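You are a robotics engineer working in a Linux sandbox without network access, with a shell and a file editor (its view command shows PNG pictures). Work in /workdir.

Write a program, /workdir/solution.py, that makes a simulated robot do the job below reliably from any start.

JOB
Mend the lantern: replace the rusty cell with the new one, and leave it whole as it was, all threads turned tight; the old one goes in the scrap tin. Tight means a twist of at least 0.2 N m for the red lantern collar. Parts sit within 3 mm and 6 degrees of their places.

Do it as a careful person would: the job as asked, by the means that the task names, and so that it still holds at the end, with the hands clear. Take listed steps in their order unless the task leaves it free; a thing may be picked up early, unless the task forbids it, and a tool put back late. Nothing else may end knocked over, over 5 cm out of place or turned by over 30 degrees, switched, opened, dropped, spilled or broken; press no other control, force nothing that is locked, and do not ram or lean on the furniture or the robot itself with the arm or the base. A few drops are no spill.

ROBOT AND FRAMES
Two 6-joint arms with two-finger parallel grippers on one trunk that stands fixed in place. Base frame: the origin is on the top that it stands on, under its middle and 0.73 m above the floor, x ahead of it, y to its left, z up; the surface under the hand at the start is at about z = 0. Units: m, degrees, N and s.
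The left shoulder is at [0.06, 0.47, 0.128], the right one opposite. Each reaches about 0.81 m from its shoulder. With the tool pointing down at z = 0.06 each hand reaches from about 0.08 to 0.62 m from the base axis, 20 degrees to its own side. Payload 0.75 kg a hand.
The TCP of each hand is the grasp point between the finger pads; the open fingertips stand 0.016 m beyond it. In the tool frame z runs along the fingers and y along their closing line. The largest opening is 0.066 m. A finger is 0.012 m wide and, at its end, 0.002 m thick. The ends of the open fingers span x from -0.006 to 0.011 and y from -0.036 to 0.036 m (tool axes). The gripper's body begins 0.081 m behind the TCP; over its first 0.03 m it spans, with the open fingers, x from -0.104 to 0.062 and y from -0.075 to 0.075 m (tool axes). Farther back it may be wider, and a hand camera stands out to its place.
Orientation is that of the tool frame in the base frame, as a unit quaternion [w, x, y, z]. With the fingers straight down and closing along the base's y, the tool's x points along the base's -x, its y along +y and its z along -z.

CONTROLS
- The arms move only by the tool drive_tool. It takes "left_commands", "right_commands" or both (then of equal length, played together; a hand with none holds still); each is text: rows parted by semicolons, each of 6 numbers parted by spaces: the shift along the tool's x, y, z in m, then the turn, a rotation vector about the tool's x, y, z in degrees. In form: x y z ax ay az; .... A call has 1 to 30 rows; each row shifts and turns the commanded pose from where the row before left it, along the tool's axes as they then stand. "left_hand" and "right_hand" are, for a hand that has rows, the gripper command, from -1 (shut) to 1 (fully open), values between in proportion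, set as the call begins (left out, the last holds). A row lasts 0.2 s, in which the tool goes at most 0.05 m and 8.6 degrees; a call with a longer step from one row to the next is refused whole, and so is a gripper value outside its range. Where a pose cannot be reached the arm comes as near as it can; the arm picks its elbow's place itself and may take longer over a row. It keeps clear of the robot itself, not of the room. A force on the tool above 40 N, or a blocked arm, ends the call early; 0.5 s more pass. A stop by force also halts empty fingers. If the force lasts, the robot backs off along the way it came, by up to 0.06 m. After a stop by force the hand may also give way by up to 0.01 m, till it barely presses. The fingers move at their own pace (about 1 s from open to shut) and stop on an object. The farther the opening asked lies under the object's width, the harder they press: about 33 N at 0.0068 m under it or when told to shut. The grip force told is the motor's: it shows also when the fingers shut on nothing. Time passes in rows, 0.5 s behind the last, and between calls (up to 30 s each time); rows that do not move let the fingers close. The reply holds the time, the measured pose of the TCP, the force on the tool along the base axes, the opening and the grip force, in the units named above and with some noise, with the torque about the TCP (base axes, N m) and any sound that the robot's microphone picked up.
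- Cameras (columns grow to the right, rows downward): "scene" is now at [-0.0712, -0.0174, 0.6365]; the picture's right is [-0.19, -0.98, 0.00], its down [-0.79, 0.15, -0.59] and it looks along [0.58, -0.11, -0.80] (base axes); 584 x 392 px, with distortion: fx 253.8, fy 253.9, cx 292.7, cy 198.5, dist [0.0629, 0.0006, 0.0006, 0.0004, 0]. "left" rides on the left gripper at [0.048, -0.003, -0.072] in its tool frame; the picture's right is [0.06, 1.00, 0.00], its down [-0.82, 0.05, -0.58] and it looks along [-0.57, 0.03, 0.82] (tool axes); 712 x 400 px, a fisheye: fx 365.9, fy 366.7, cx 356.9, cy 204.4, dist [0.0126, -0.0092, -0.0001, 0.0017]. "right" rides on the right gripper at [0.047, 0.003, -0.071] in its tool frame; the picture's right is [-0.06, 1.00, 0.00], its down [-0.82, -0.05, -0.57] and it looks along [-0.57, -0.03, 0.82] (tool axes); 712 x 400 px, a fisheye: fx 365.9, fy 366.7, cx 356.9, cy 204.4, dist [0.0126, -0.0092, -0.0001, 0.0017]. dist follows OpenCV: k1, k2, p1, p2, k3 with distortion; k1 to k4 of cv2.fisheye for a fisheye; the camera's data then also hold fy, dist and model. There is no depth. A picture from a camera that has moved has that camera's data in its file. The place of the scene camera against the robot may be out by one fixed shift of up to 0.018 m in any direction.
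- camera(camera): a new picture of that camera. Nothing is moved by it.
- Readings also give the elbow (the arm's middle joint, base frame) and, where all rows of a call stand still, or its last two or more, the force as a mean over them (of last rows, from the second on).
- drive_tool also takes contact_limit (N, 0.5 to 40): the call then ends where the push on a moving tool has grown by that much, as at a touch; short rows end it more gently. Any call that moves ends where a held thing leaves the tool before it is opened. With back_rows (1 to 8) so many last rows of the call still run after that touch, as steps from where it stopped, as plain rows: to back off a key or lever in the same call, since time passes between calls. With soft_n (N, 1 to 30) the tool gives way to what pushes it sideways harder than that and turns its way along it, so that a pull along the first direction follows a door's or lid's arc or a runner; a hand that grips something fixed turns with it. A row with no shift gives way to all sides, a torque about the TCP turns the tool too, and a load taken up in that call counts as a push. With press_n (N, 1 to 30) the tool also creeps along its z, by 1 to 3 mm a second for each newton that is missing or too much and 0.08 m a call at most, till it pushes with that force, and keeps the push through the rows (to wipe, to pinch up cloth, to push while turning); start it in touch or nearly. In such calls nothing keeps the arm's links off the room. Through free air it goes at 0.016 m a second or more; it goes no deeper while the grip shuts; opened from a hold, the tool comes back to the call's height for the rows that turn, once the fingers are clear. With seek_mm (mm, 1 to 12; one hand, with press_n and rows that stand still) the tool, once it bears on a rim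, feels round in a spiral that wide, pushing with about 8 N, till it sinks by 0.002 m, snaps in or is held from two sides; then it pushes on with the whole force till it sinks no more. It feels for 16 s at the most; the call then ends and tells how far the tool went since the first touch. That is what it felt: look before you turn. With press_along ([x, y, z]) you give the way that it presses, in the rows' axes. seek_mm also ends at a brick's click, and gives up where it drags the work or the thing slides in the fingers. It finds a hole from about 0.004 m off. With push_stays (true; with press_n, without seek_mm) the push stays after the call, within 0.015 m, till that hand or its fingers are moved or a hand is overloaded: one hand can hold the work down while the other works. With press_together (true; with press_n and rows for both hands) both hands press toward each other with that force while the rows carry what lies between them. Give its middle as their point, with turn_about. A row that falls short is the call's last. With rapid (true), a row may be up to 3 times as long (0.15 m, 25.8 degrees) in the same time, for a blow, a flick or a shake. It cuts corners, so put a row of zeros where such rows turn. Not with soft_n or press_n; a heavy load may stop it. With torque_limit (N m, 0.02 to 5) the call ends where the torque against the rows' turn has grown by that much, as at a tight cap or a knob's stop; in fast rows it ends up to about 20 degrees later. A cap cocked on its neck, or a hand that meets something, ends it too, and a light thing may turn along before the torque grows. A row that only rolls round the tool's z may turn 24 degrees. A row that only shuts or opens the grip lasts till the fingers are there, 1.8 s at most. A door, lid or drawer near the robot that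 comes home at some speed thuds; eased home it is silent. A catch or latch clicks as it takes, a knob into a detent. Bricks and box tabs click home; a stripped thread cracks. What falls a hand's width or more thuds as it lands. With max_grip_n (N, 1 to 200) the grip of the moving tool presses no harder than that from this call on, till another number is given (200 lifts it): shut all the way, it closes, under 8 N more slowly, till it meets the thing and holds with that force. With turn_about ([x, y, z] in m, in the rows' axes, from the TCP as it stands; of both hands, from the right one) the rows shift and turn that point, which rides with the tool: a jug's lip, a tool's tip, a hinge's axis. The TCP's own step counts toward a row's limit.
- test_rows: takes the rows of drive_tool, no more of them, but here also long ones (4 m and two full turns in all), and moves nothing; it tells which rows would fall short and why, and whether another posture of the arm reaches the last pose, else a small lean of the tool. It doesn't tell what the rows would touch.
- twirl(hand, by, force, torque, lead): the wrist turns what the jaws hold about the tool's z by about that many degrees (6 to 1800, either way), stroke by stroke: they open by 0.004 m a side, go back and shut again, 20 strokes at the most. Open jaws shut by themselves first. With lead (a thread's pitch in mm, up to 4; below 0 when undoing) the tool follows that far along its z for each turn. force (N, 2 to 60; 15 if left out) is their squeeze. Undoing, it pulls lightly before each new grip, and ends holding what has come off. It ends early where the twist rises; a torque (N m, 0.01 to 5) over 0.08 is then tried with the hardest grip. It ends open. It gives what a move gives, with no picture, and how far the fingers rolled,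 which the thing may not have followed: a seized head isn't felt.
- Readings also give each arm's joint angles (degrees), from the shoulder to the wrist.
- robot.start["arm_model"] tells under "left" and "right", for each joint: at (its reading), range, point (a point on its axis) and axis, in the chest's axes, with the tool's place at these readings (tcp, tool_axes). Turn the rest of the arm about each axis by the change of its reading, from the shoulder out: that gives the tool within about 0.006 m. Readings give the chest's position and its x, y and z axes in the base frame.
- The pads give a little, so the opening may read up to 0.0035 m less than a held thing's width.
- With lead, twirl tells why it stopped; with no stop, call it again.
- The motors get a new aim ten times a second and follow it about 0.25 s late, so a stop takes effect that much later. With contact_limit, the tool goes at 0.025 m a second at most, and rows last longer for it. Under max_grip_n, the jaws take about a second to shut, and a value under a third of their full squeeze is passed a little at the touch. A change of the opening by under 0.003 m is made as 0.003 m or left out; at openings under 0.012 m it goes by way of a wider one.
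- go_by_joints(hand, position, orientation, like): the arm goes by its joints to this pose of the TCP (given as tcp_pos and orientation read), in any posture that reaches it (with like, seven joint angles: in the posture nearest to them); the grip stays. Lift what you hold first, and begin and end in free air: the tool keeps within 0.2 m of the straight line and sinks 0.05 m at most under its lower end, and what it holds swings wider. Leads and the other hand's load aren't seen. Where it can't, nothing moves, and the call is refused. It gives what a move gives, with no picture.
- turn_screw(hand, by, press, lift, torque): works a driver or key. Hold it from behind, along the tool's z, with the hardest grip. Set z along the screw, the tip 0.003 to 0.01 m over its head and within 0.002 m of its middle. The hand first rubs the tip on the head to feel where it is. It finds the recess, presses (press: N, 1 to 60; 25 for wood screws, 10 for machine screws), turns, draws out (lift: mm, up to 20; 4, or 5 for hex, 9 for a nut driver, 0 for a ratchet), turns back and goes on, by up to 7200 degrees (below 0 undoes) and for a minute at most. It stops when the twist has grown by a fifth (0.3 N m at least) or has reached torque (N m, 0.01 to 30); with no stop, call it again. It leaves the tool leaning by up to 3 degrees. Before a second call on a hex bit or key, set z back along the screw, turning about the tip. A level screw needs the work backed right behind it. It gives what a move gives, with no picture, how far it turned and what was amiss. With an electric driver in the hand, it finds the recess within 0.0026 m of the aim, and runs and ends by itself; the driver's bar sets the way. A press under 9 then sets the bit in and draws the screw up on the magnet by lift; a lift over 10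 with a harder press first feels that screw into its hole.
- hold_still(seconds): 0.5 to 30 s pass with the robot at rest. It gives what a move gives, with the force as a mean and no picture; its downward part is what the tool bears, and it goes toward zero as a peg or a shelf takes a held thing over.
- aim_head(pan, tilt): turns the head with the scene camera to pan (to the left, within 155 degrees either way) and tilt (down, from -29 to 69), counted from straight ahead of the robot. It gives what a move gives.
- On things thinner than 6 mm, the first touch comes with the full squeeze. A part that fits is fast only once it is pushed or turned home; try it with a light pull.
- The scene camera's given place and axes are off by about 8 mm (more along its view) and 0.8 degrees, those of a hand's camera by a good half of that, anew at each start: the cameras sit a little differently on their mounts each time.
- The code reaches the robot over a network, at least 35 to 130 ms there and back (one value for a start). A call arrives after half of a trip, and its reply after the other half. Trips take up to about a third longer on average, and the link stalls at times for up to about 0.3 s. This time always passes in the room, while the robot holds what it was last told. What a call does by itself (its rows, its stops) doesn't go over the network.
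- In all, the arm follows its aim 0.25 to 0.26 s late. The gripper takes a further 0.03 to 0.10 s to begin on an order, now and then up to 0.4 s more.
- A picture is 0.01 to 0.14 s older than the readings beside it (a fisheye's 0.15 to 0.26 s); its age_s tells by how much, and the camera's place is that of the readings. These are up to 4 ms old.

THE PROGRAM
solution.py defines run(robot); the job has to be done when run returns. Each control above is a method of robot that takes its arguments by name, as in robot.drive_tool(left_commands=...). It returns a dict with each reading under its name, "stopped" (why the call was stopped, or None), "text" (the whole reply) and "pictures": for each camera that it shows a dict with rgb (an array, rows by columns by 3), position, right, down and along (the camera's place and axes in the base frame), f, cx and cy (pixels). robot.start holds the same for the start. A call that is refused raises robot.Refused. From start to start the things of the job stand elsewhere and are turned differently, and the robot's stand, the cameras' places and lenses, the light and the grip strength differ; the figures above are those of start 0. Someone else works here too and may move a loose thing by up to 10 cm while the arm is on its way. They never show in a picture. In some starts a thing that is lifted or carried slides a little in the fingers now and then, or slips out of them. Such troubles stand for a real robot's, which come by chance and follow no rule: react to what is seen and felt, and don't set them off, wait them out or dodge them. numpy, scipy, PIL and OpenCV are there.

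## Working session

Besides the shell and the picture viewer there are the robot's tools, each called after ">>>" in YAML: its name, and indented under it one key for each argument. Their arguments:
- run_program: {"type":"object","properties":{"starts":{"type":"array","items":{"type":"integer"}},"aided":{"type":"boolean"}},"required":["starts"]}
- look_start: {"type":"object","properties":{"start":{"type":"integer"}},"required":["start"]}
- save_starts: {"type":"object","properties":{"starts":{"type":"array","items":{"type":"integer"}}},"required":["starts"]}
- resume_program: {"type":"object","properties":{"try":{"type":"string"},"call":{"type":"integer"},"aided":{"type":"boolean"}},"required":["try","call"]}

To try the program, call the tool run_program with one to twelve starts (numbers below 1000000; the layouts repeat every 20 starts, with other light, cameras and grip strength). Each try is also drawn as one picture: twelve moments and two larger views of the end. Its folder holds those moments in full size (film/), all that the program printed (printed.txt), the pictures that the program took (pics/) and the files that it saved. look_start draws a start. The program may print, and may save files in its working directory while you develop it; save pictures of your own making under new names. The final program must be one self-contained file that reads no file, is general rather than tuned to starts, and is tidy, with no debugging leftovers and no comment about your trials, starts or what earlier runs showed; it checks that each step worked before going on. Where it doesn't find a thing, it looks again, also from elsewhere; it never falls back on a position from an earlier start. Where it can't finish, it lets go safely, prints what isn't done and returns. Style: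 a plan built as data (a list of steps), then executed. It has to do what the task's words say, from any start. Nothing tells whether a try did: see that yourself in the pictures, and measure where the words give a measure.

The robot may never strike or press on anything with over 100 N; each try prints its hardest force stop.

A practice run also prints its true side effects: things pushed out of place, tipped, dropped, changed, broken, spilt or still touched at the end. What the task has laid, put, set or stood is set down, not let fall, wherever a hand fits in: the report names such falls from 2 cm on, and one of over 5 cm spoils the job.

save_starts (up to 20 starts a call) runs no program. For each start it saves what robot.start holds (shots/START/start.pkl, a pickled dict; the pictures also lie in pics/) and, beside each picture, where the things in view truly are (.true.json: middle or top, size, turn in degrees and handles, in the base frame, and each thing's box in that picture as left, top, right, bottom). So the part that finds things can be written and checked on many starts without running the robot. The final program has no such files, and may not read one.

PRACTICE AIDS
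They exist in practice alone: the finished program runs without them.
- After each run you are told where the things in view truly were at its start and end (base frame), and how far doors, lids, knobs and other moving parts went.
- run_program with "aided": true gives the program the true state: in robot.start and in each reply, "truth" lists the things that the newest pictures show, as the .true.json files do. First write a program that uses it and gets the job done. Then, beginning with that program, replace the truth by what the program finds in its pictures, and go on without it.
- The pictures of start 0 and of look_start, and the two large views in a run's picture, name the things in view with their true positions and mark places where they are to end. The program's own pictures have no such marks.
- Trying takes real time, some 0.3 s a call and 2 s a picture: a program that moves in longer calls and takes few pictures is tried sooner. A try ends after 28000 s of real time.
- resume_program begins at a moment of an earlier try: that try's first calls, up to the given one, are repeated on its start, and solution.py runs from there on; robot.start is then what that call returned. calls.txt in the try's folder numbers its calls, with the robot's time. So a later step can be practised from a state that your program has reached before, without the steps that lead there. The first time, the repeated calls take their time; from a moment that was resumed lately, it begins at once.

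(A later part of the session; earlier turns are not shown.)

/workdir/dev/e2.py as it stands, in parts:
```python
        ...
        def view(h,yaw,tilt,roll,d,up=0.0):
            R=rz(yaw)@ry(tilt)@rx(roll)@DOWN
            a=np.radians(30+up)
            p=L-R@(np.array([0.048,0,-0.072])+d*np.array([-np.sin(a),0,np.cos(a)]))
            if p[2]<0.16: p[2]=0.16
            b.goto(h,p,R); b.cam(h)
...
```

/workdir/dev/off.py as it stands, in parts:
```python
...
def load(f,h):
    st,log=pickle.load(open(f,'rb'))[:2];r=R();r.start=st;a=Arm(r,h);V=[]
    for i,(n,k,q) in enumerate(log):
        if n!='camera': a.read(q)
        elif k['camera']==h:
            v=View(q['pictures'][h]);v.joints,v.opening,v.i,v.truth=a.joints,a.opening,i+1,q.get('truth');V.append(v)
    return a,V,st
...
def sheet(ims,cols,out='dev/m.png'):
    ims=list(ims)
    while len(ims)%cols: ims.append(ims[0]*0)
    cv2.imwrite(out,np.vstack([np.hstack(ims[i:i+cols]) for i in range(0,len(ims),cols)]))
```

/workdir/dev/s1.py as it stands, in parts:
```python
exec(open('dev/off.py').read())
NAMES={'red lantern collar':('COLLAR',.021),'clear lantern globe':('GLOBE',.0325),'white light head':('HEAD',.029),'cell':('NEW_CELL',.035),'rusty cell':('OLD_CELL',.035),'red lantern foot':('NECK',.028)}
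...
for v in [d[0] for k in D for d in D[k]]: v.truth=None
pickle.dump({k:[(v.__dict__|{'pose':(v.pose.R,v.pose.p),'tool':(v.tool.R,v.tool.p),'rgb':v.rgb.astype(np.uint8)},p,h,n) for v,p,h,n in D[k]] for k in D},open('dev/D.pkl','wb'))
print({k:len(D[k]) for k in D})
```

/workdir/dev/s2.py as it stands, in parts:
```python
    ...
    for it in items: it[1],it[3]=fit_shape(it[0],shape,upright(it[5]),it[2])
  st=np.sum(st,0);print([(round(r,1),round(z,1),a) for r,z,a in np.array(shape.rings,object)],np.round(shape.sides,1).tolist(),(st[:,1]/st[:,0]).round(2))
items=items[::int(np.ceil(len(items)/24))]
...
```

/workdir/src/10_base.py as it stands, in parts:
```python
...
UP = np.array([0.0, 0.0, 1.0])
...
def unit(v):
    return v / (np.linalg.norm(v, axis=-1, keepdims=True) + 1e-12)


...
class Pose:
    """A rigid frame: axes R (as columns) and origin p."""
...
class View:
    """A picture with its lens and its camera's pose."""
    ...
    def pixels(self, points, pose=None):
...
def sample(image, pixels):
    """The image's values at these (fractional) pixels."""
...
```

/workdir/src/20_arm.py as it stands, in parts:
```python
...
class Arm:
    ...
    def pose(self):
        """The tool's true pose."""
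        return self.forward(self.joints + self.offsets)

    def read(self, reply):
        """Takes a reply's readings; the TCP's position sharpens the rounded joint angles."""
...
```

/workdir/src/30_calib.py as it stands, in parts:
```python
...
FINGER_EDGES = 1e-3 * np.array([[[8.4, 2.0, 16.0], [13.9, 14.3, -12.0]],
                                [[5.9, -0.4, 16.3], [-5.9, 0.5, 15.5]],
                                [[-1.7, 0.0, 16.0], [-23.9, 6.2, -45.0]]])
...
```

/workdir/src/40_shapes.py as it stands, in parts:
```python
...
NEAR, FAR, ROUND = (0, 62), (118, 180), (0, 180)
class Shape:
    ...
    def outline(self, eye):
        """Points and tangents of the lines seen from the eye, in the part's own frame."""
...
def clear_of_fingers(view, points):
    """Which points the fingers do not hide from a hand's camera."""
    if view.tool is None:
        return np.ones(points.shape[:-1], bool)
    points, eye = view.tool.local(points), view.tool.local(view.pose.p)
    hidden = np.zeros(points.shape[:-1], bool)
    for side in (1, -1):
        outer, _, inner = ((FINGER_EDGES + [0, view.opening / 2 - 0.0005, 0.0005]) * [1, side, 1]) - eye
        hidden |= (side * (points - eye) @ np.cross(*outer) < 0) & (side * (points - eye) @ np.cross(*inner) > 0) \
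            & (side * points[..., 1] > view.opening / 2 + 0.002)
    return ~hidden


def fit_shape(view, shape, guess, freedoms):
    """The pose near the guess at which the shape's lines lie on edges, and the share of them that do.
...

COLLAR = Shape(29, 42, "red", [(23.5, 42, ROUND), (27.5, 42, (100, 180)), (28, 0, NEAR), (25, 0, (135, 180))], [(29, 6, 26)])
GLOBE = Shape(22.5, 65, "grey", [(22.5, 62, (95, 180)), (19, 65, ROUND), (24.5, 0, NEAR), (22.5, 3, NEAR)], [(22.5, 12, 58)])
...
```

View /workdir/dev/m.png

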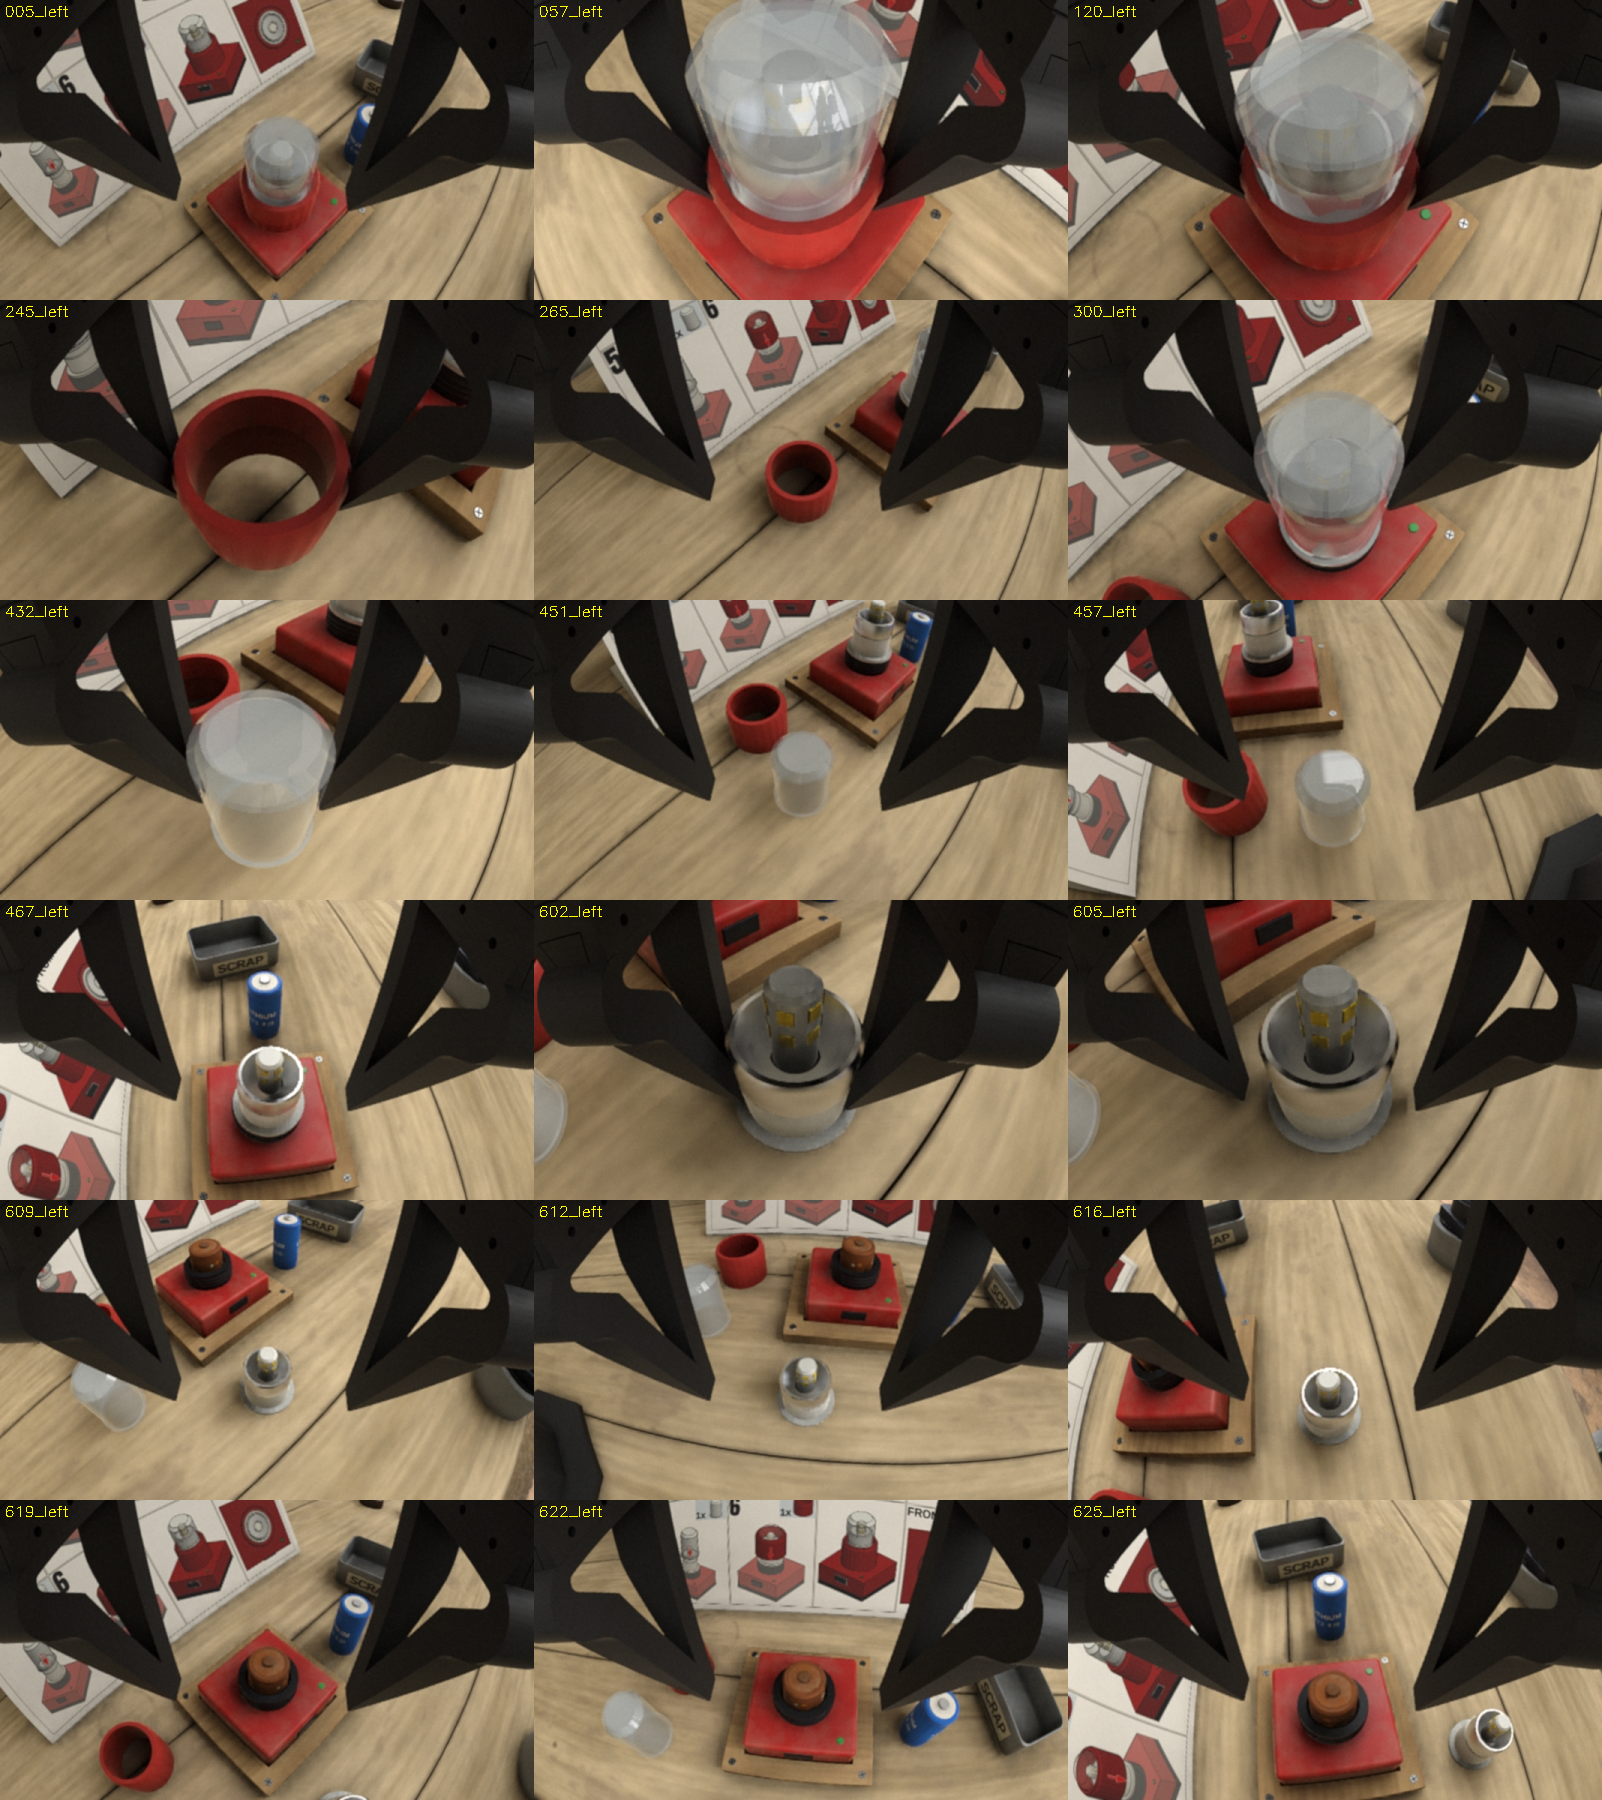

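```bash
cd /workdir; python - <<'E'
s=open('src/40_shapes.py').read()
a=s.index("    for side in (1, -1):\n        outer, _, inner");b=s.index("    return ~hidden")
s=s[:a]+'''    for side in (1, -1):
        outer, _, inner = (FINGER_EDGES + [0, view.opening / 2, 0]) * [1, side, 1] - eye
        behind = side * points[..., 1] > view.opening / 2
        for edge, other in ((outer, inner), (inner, outer)):
            normal = unit(np.cross(*edge))
            behind &= unit(points - eye) @ normal * np.sign(other[1] @ normal) > -0.008
        hidden |= behind
'''+s[b:]
s=s.replace('[(23.5, 42, ROUND), (27.5, 42, (100, 180)), (28, 0, NEAR), (25, 0, (135, 180))], [(29, 6, 26)]','[(22.9, 42.2, ROUND), (26.8, 41.9, (100, 180)), (28.6, 0.2, NEAR), (25.7, 0.9, (135, 180))], [(28.5, 6, 26)]')
open('src/40_shapes.py','w').write(s)
E
time python dev/s2.py GLOBE fit
```

```text
[(np.float64(21.7), np.float64(62.2), (95, 180)), (np.float64(19.3), np.float64(64.8), (0, 180)), (np.float64(24.9), np.float64(-0.4), (0, 62)), (np.float64(22.8), np.float64(3.4), (0, 62))] [[22.4, 12.0, 58.0]] [0.54 0.34 0.49 0.7  0.56]
real	0m8.632s
user	0m7.223s
sys	0m1.206s
```

View /workdir/dev/m.png

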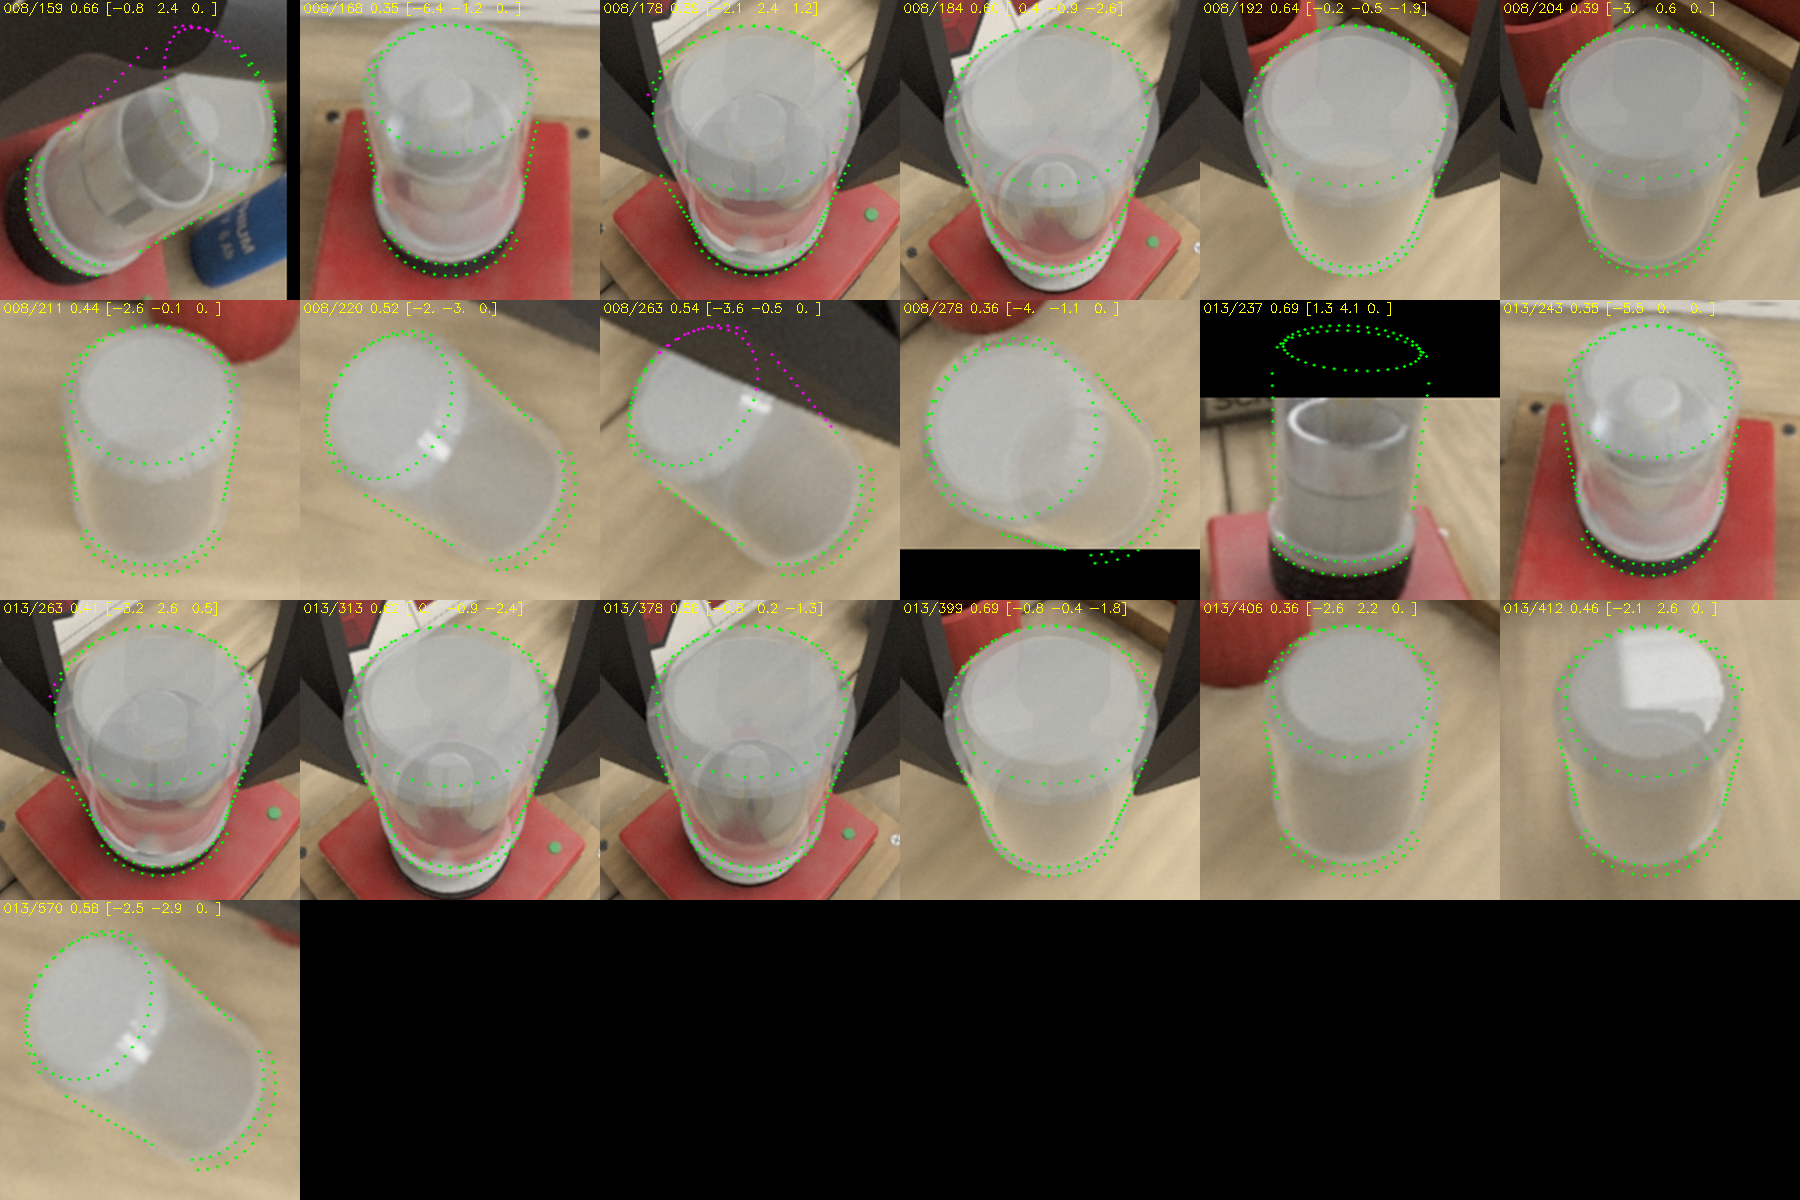

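```bash
cd /workdir; cat > dev/s3.py <<'E'
exec(open('dev/off.py').read())
D=pickle.load(open('dev/D.pkl','rb'))
def mk(d):
    v=View.__new__(View);v.__dict__=dict(d,tensors={});v.pose=Pose(*d['pose']);v.tool=Pose(*d['tool']);v.rgb=d['rgb'].astype(np.float32);return v
# unwrapped (r,z) charts: near side, far side, silhouette
key=sys.argv[1];names=sys.argv[2:];ims=[]
for d,p,held,name in D[key]:
    if name not in names: continue
    v=mk(d);e=v.pose.p-p;u=unit(e*[1,1,0]);w=np.cross(UP,u)
    y,z=np.meshgrid(np.arange(-35,35,.16),np.arange(90,-30,-.16))
    P=p+1e-3*(y[...,None]*w+z[...,None]*UP);im=sample(v.rgb,v.pixels(P));g=im.mean(2,keepdims=True);im=np.clip(im+2.5*(im-cv2.GaussianBlur(im,(0,0),14)),0,255).astype(np.uint8)[...,::-1].copy()
    sh=globals()[key];pts,_=sh.outline(e);P=p+pts;ray=P-v.pose.p;t=((p-v.pose.p)@u)/(ray@u);Q=v.pose.p+ray*t[:,None]-p
    for q in Q: cv2.circle(im,(int((q@w*1000+35)/.16),int((90-q[2]*1000)/.16)),1,(0,255,0),-1)
    cv2.putText(im,name+' el %.0f'%np.degrees(np.arctan2(e[2]-.03,np.hypot(*e[:2]))),(3,14),0,.5,(0,255,255));ims.append(im)
sheet(ims,4)
E
sed -i 's/^GLOBE = .*/GLOBE = Shape(22.5, 65, "grey", [(22.5, 59, (0, 120)), (18.5, 65, ROUND), (24.5, 0, NEAR)], [(22.5, 12, 54)])/' src/40_shapes.py; python dev/s3.py GLOBE 008/211 008/192 013/399 013/406 013/412 008/220 013/243 013/237
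```

```text
(no output)
```

View /workdir/dev/m.png

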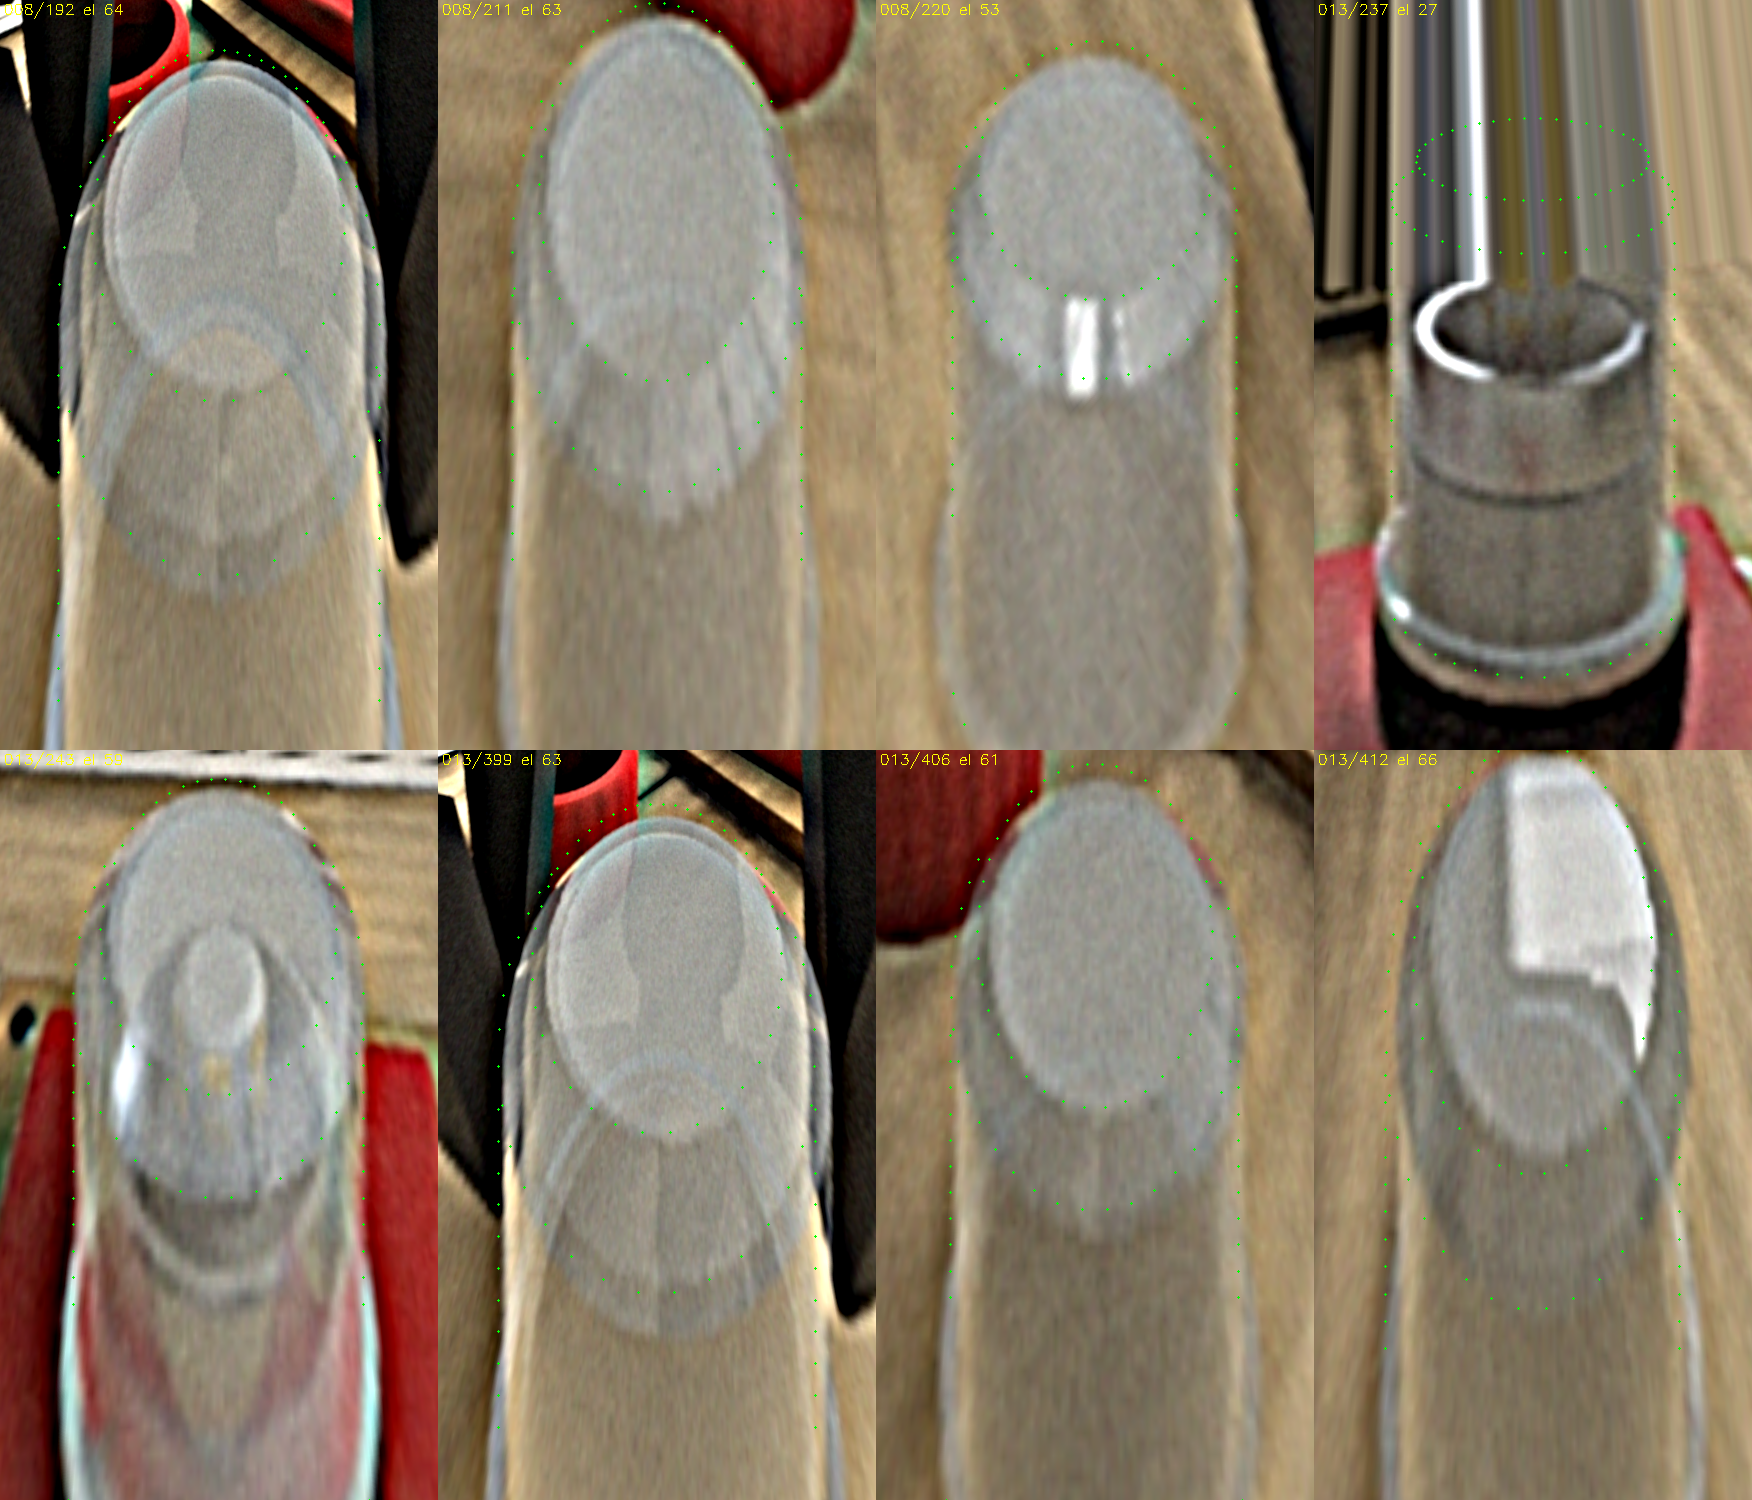

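```bash
cd /workdir; sed -i 's/^GLOBE = .*/GLOBE = Shape(22.5, 65, "grey", [(22.5, 56, (0, 125)), (17.5, 65, ROUND), (24.5, 0, (0, 80))], [(20.3, 12, 46)])/' src/40_shapes.py; sed -i 's/print(\[(round(r,1),round(z,1),a)/print([(round(float(r),1),round(float(z),1),a)/' dev/s2.py; python dev/s2.py GLOBE fit; cp dev/m.png dev/m2.png;  python dev/s2.py HEAD fit
```

```text
[(22.7, 57.9, (0, 125)), (17.5, 64.2, (0, 180)), (24.7, 1.1, (0, 80))] [[20.2, 12.0, 46.0]] [0.72 0.66 0.79 0.41]
[(24.2, -0.2, (0, 62)), (19.4, 3.4, (0, 62)), (19.4, 26.3, (0, 62)), (16.4, 41.6, (0, 125)), (6.7, 57.1, (100, 180))] [[19.3, 8.0, 40.0], [7.2, 44.0, 56.0]] [0.8  0.82 0.69 0.79 0.62 0.5  0.64]
```

View /workdir/dev/m2.png

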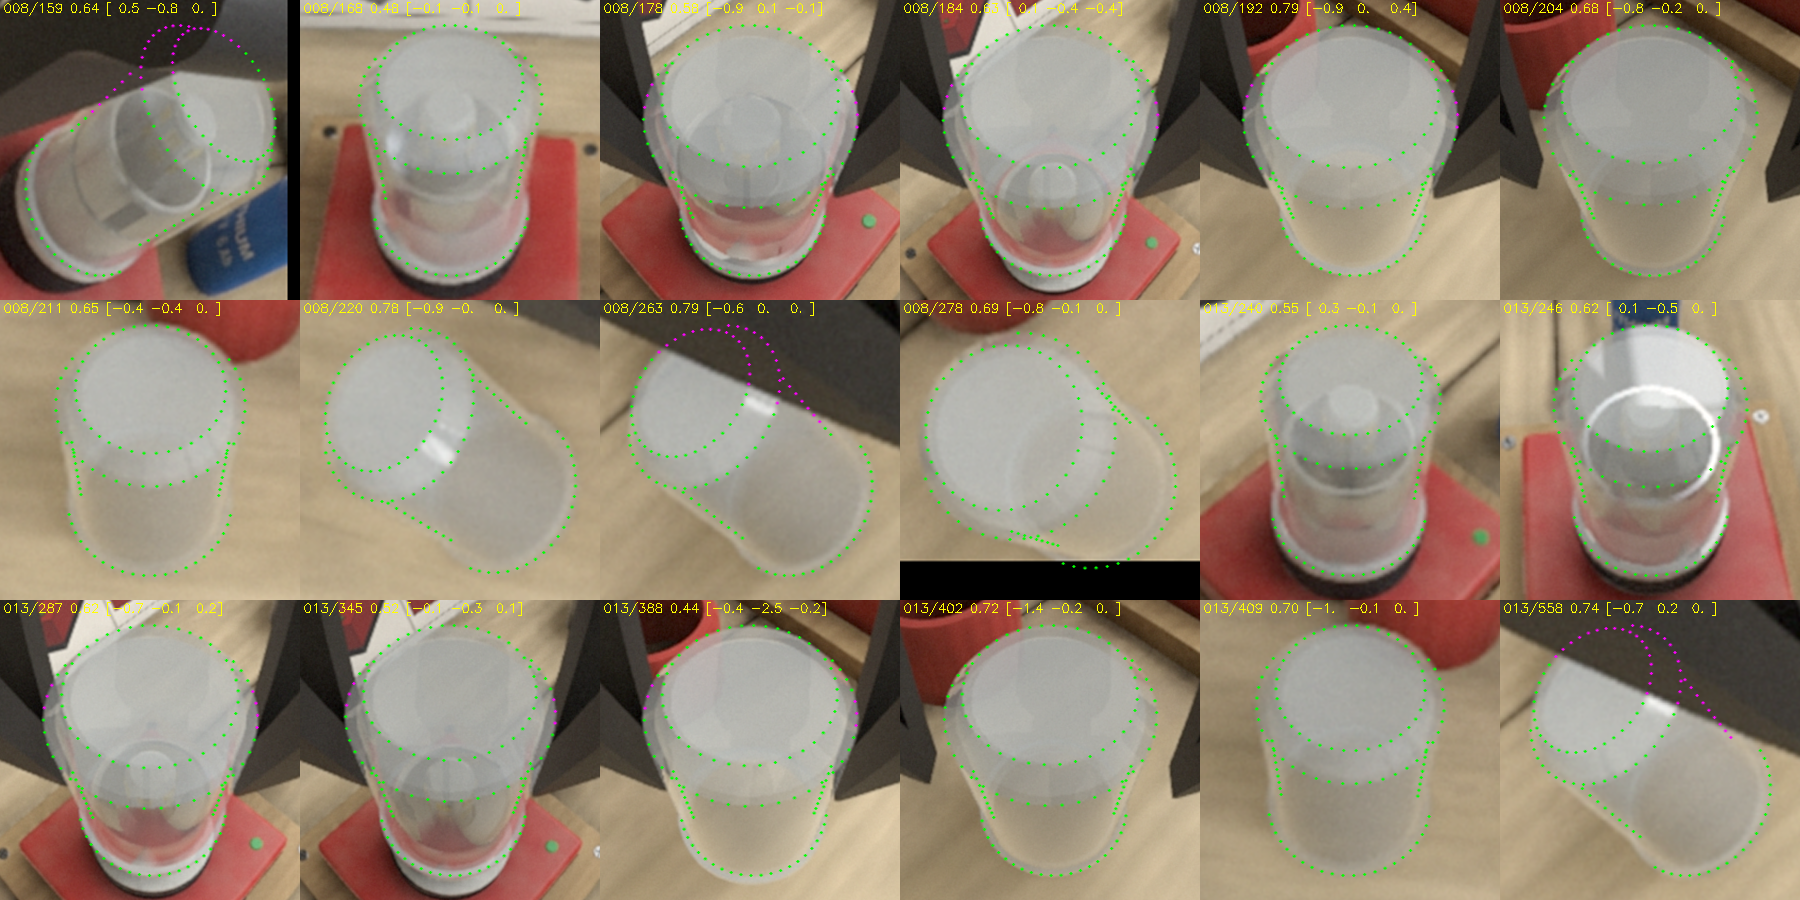

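View /workdir/dev/m.png

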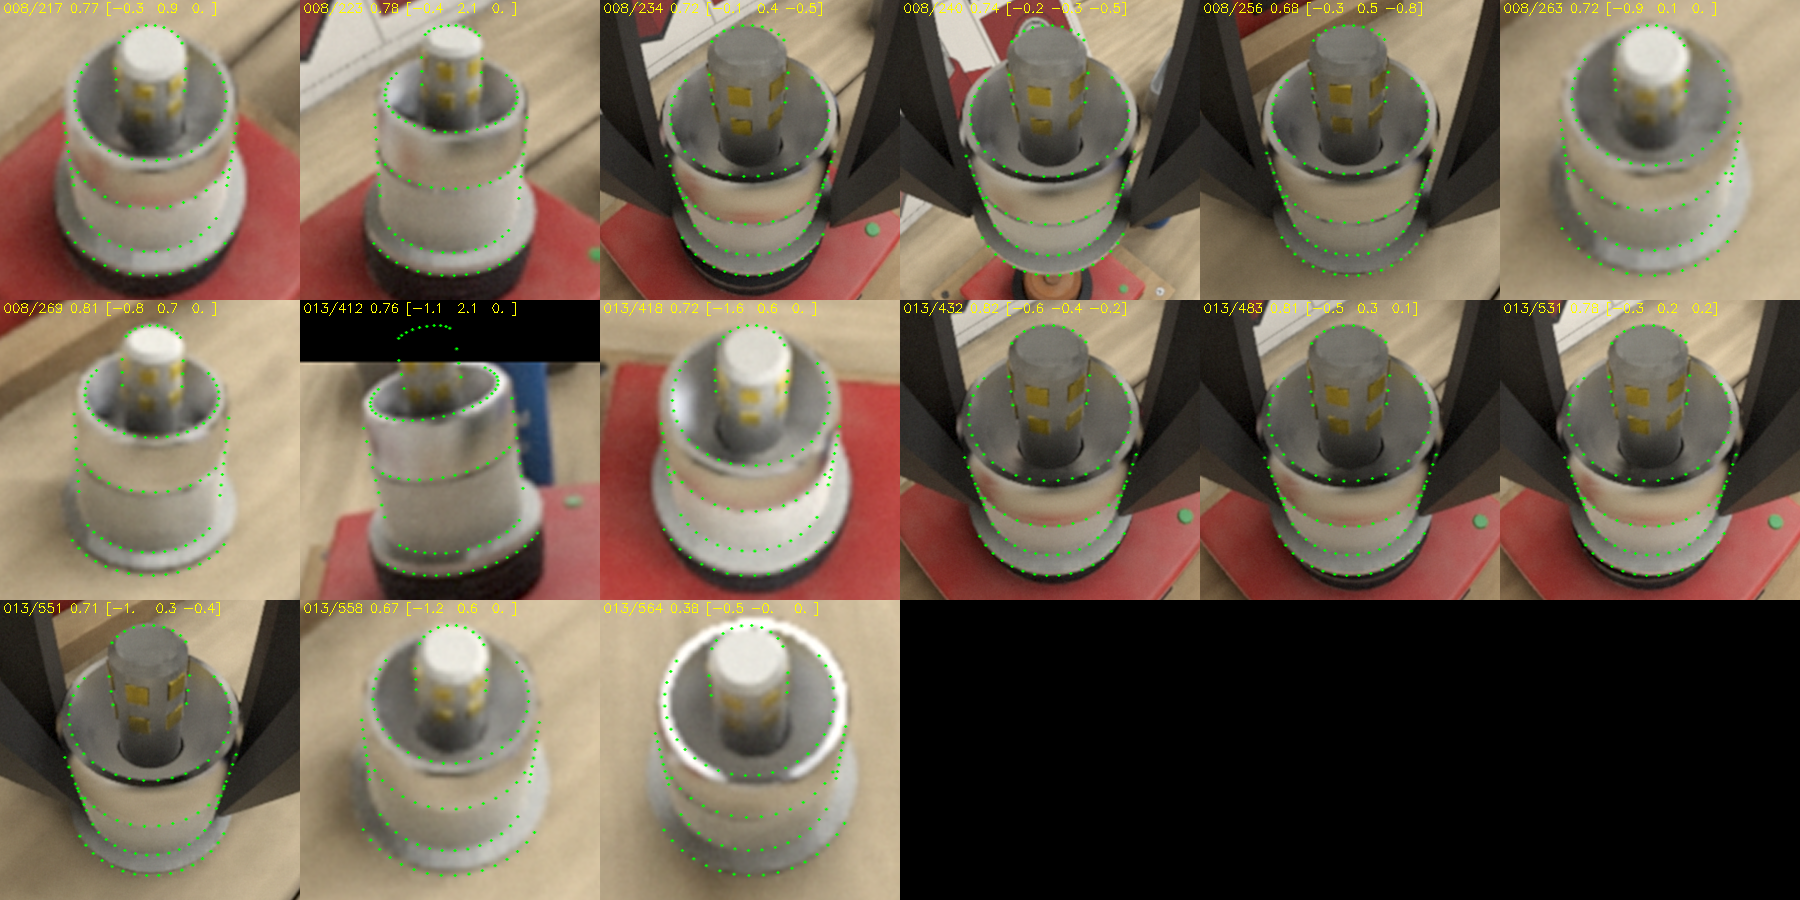

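```bash
cd /workdir; sed -i 's/^GLOBE = .*/GLOBE = Shape(24.5, 65, "grey", [(22.7, 57.9, (0, 125)), (17.5, 64.2, ROUND), (24.7, 1.1, (0, 80))], [(20.2, 12, 40)])/; s/^HEAD = .*/HEAD = Shape(24.5, 58, "grey", [(24.2, -0.2, (0, 75)), (19.4, 3.4, NEAR), (19.4, 26.3, NEAR), (16.4, 41.6, (0, 125)), (19.3, 41, (80, 150)), (6.7, 57.1, (100, 180))], [(19.3, 16, 40), (7.2, 44, 56)])/' src/40_shapes.py; python dev/s2.py HEAD fit; python dev/s2.py NEW_CELL fit; cp dev/m.png dev/m2.png;  python dev/s2.py OLD_CELL fit; cp dev/m.png dev/m3.png; python dev/s2.py NECK fit; python - <<'E'
import cv2,numpy as np
a=[cv2.imread('dev/%s.png'%n) for n in ('m2','m3','m')]
cv2.imwrite('dev/m.png',np.vstack([a[0][:600],a[1][:600],a[2][:300]]))
E
```

```text
[(24.3, -0.1, (0, 75)), (19.4, 3.5, (0, 62)), (19.4, 26.4, (0, 62)), (16.3, 41.6, (0, 125)), (19.0, 40.2, (80, 150)), (6.7, 56.9, (100, 180))] [[19.2, 16.0, 40.0], [7.2, 44.0, 56.0]] [0.78 0.81 0.67 0.85 0.59 0.57 0.48 0.58]
[(15.8, 65.8, (100, 180)), (12.0, 66.8, (0, 180)), (14.9, 0.2, (0, 62))] [[15.6, 4.0, 64.0]] [0.89 0.91 0.86 0.88]
[(15.9, 65.9, (100, 180)), (5.3, 68.9, (0, 180)), (15.1, 0.2, (0, 62))] [[16.2, 4.0, 64.0]] [0.86 0.84 0.29 0.44]
[(24.1, 55.4, (100, 180)), (24.2, 36.0, (0, 62))] [[24.9, 39.0, 54.0]] [0.64 0.97 0.83]
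```

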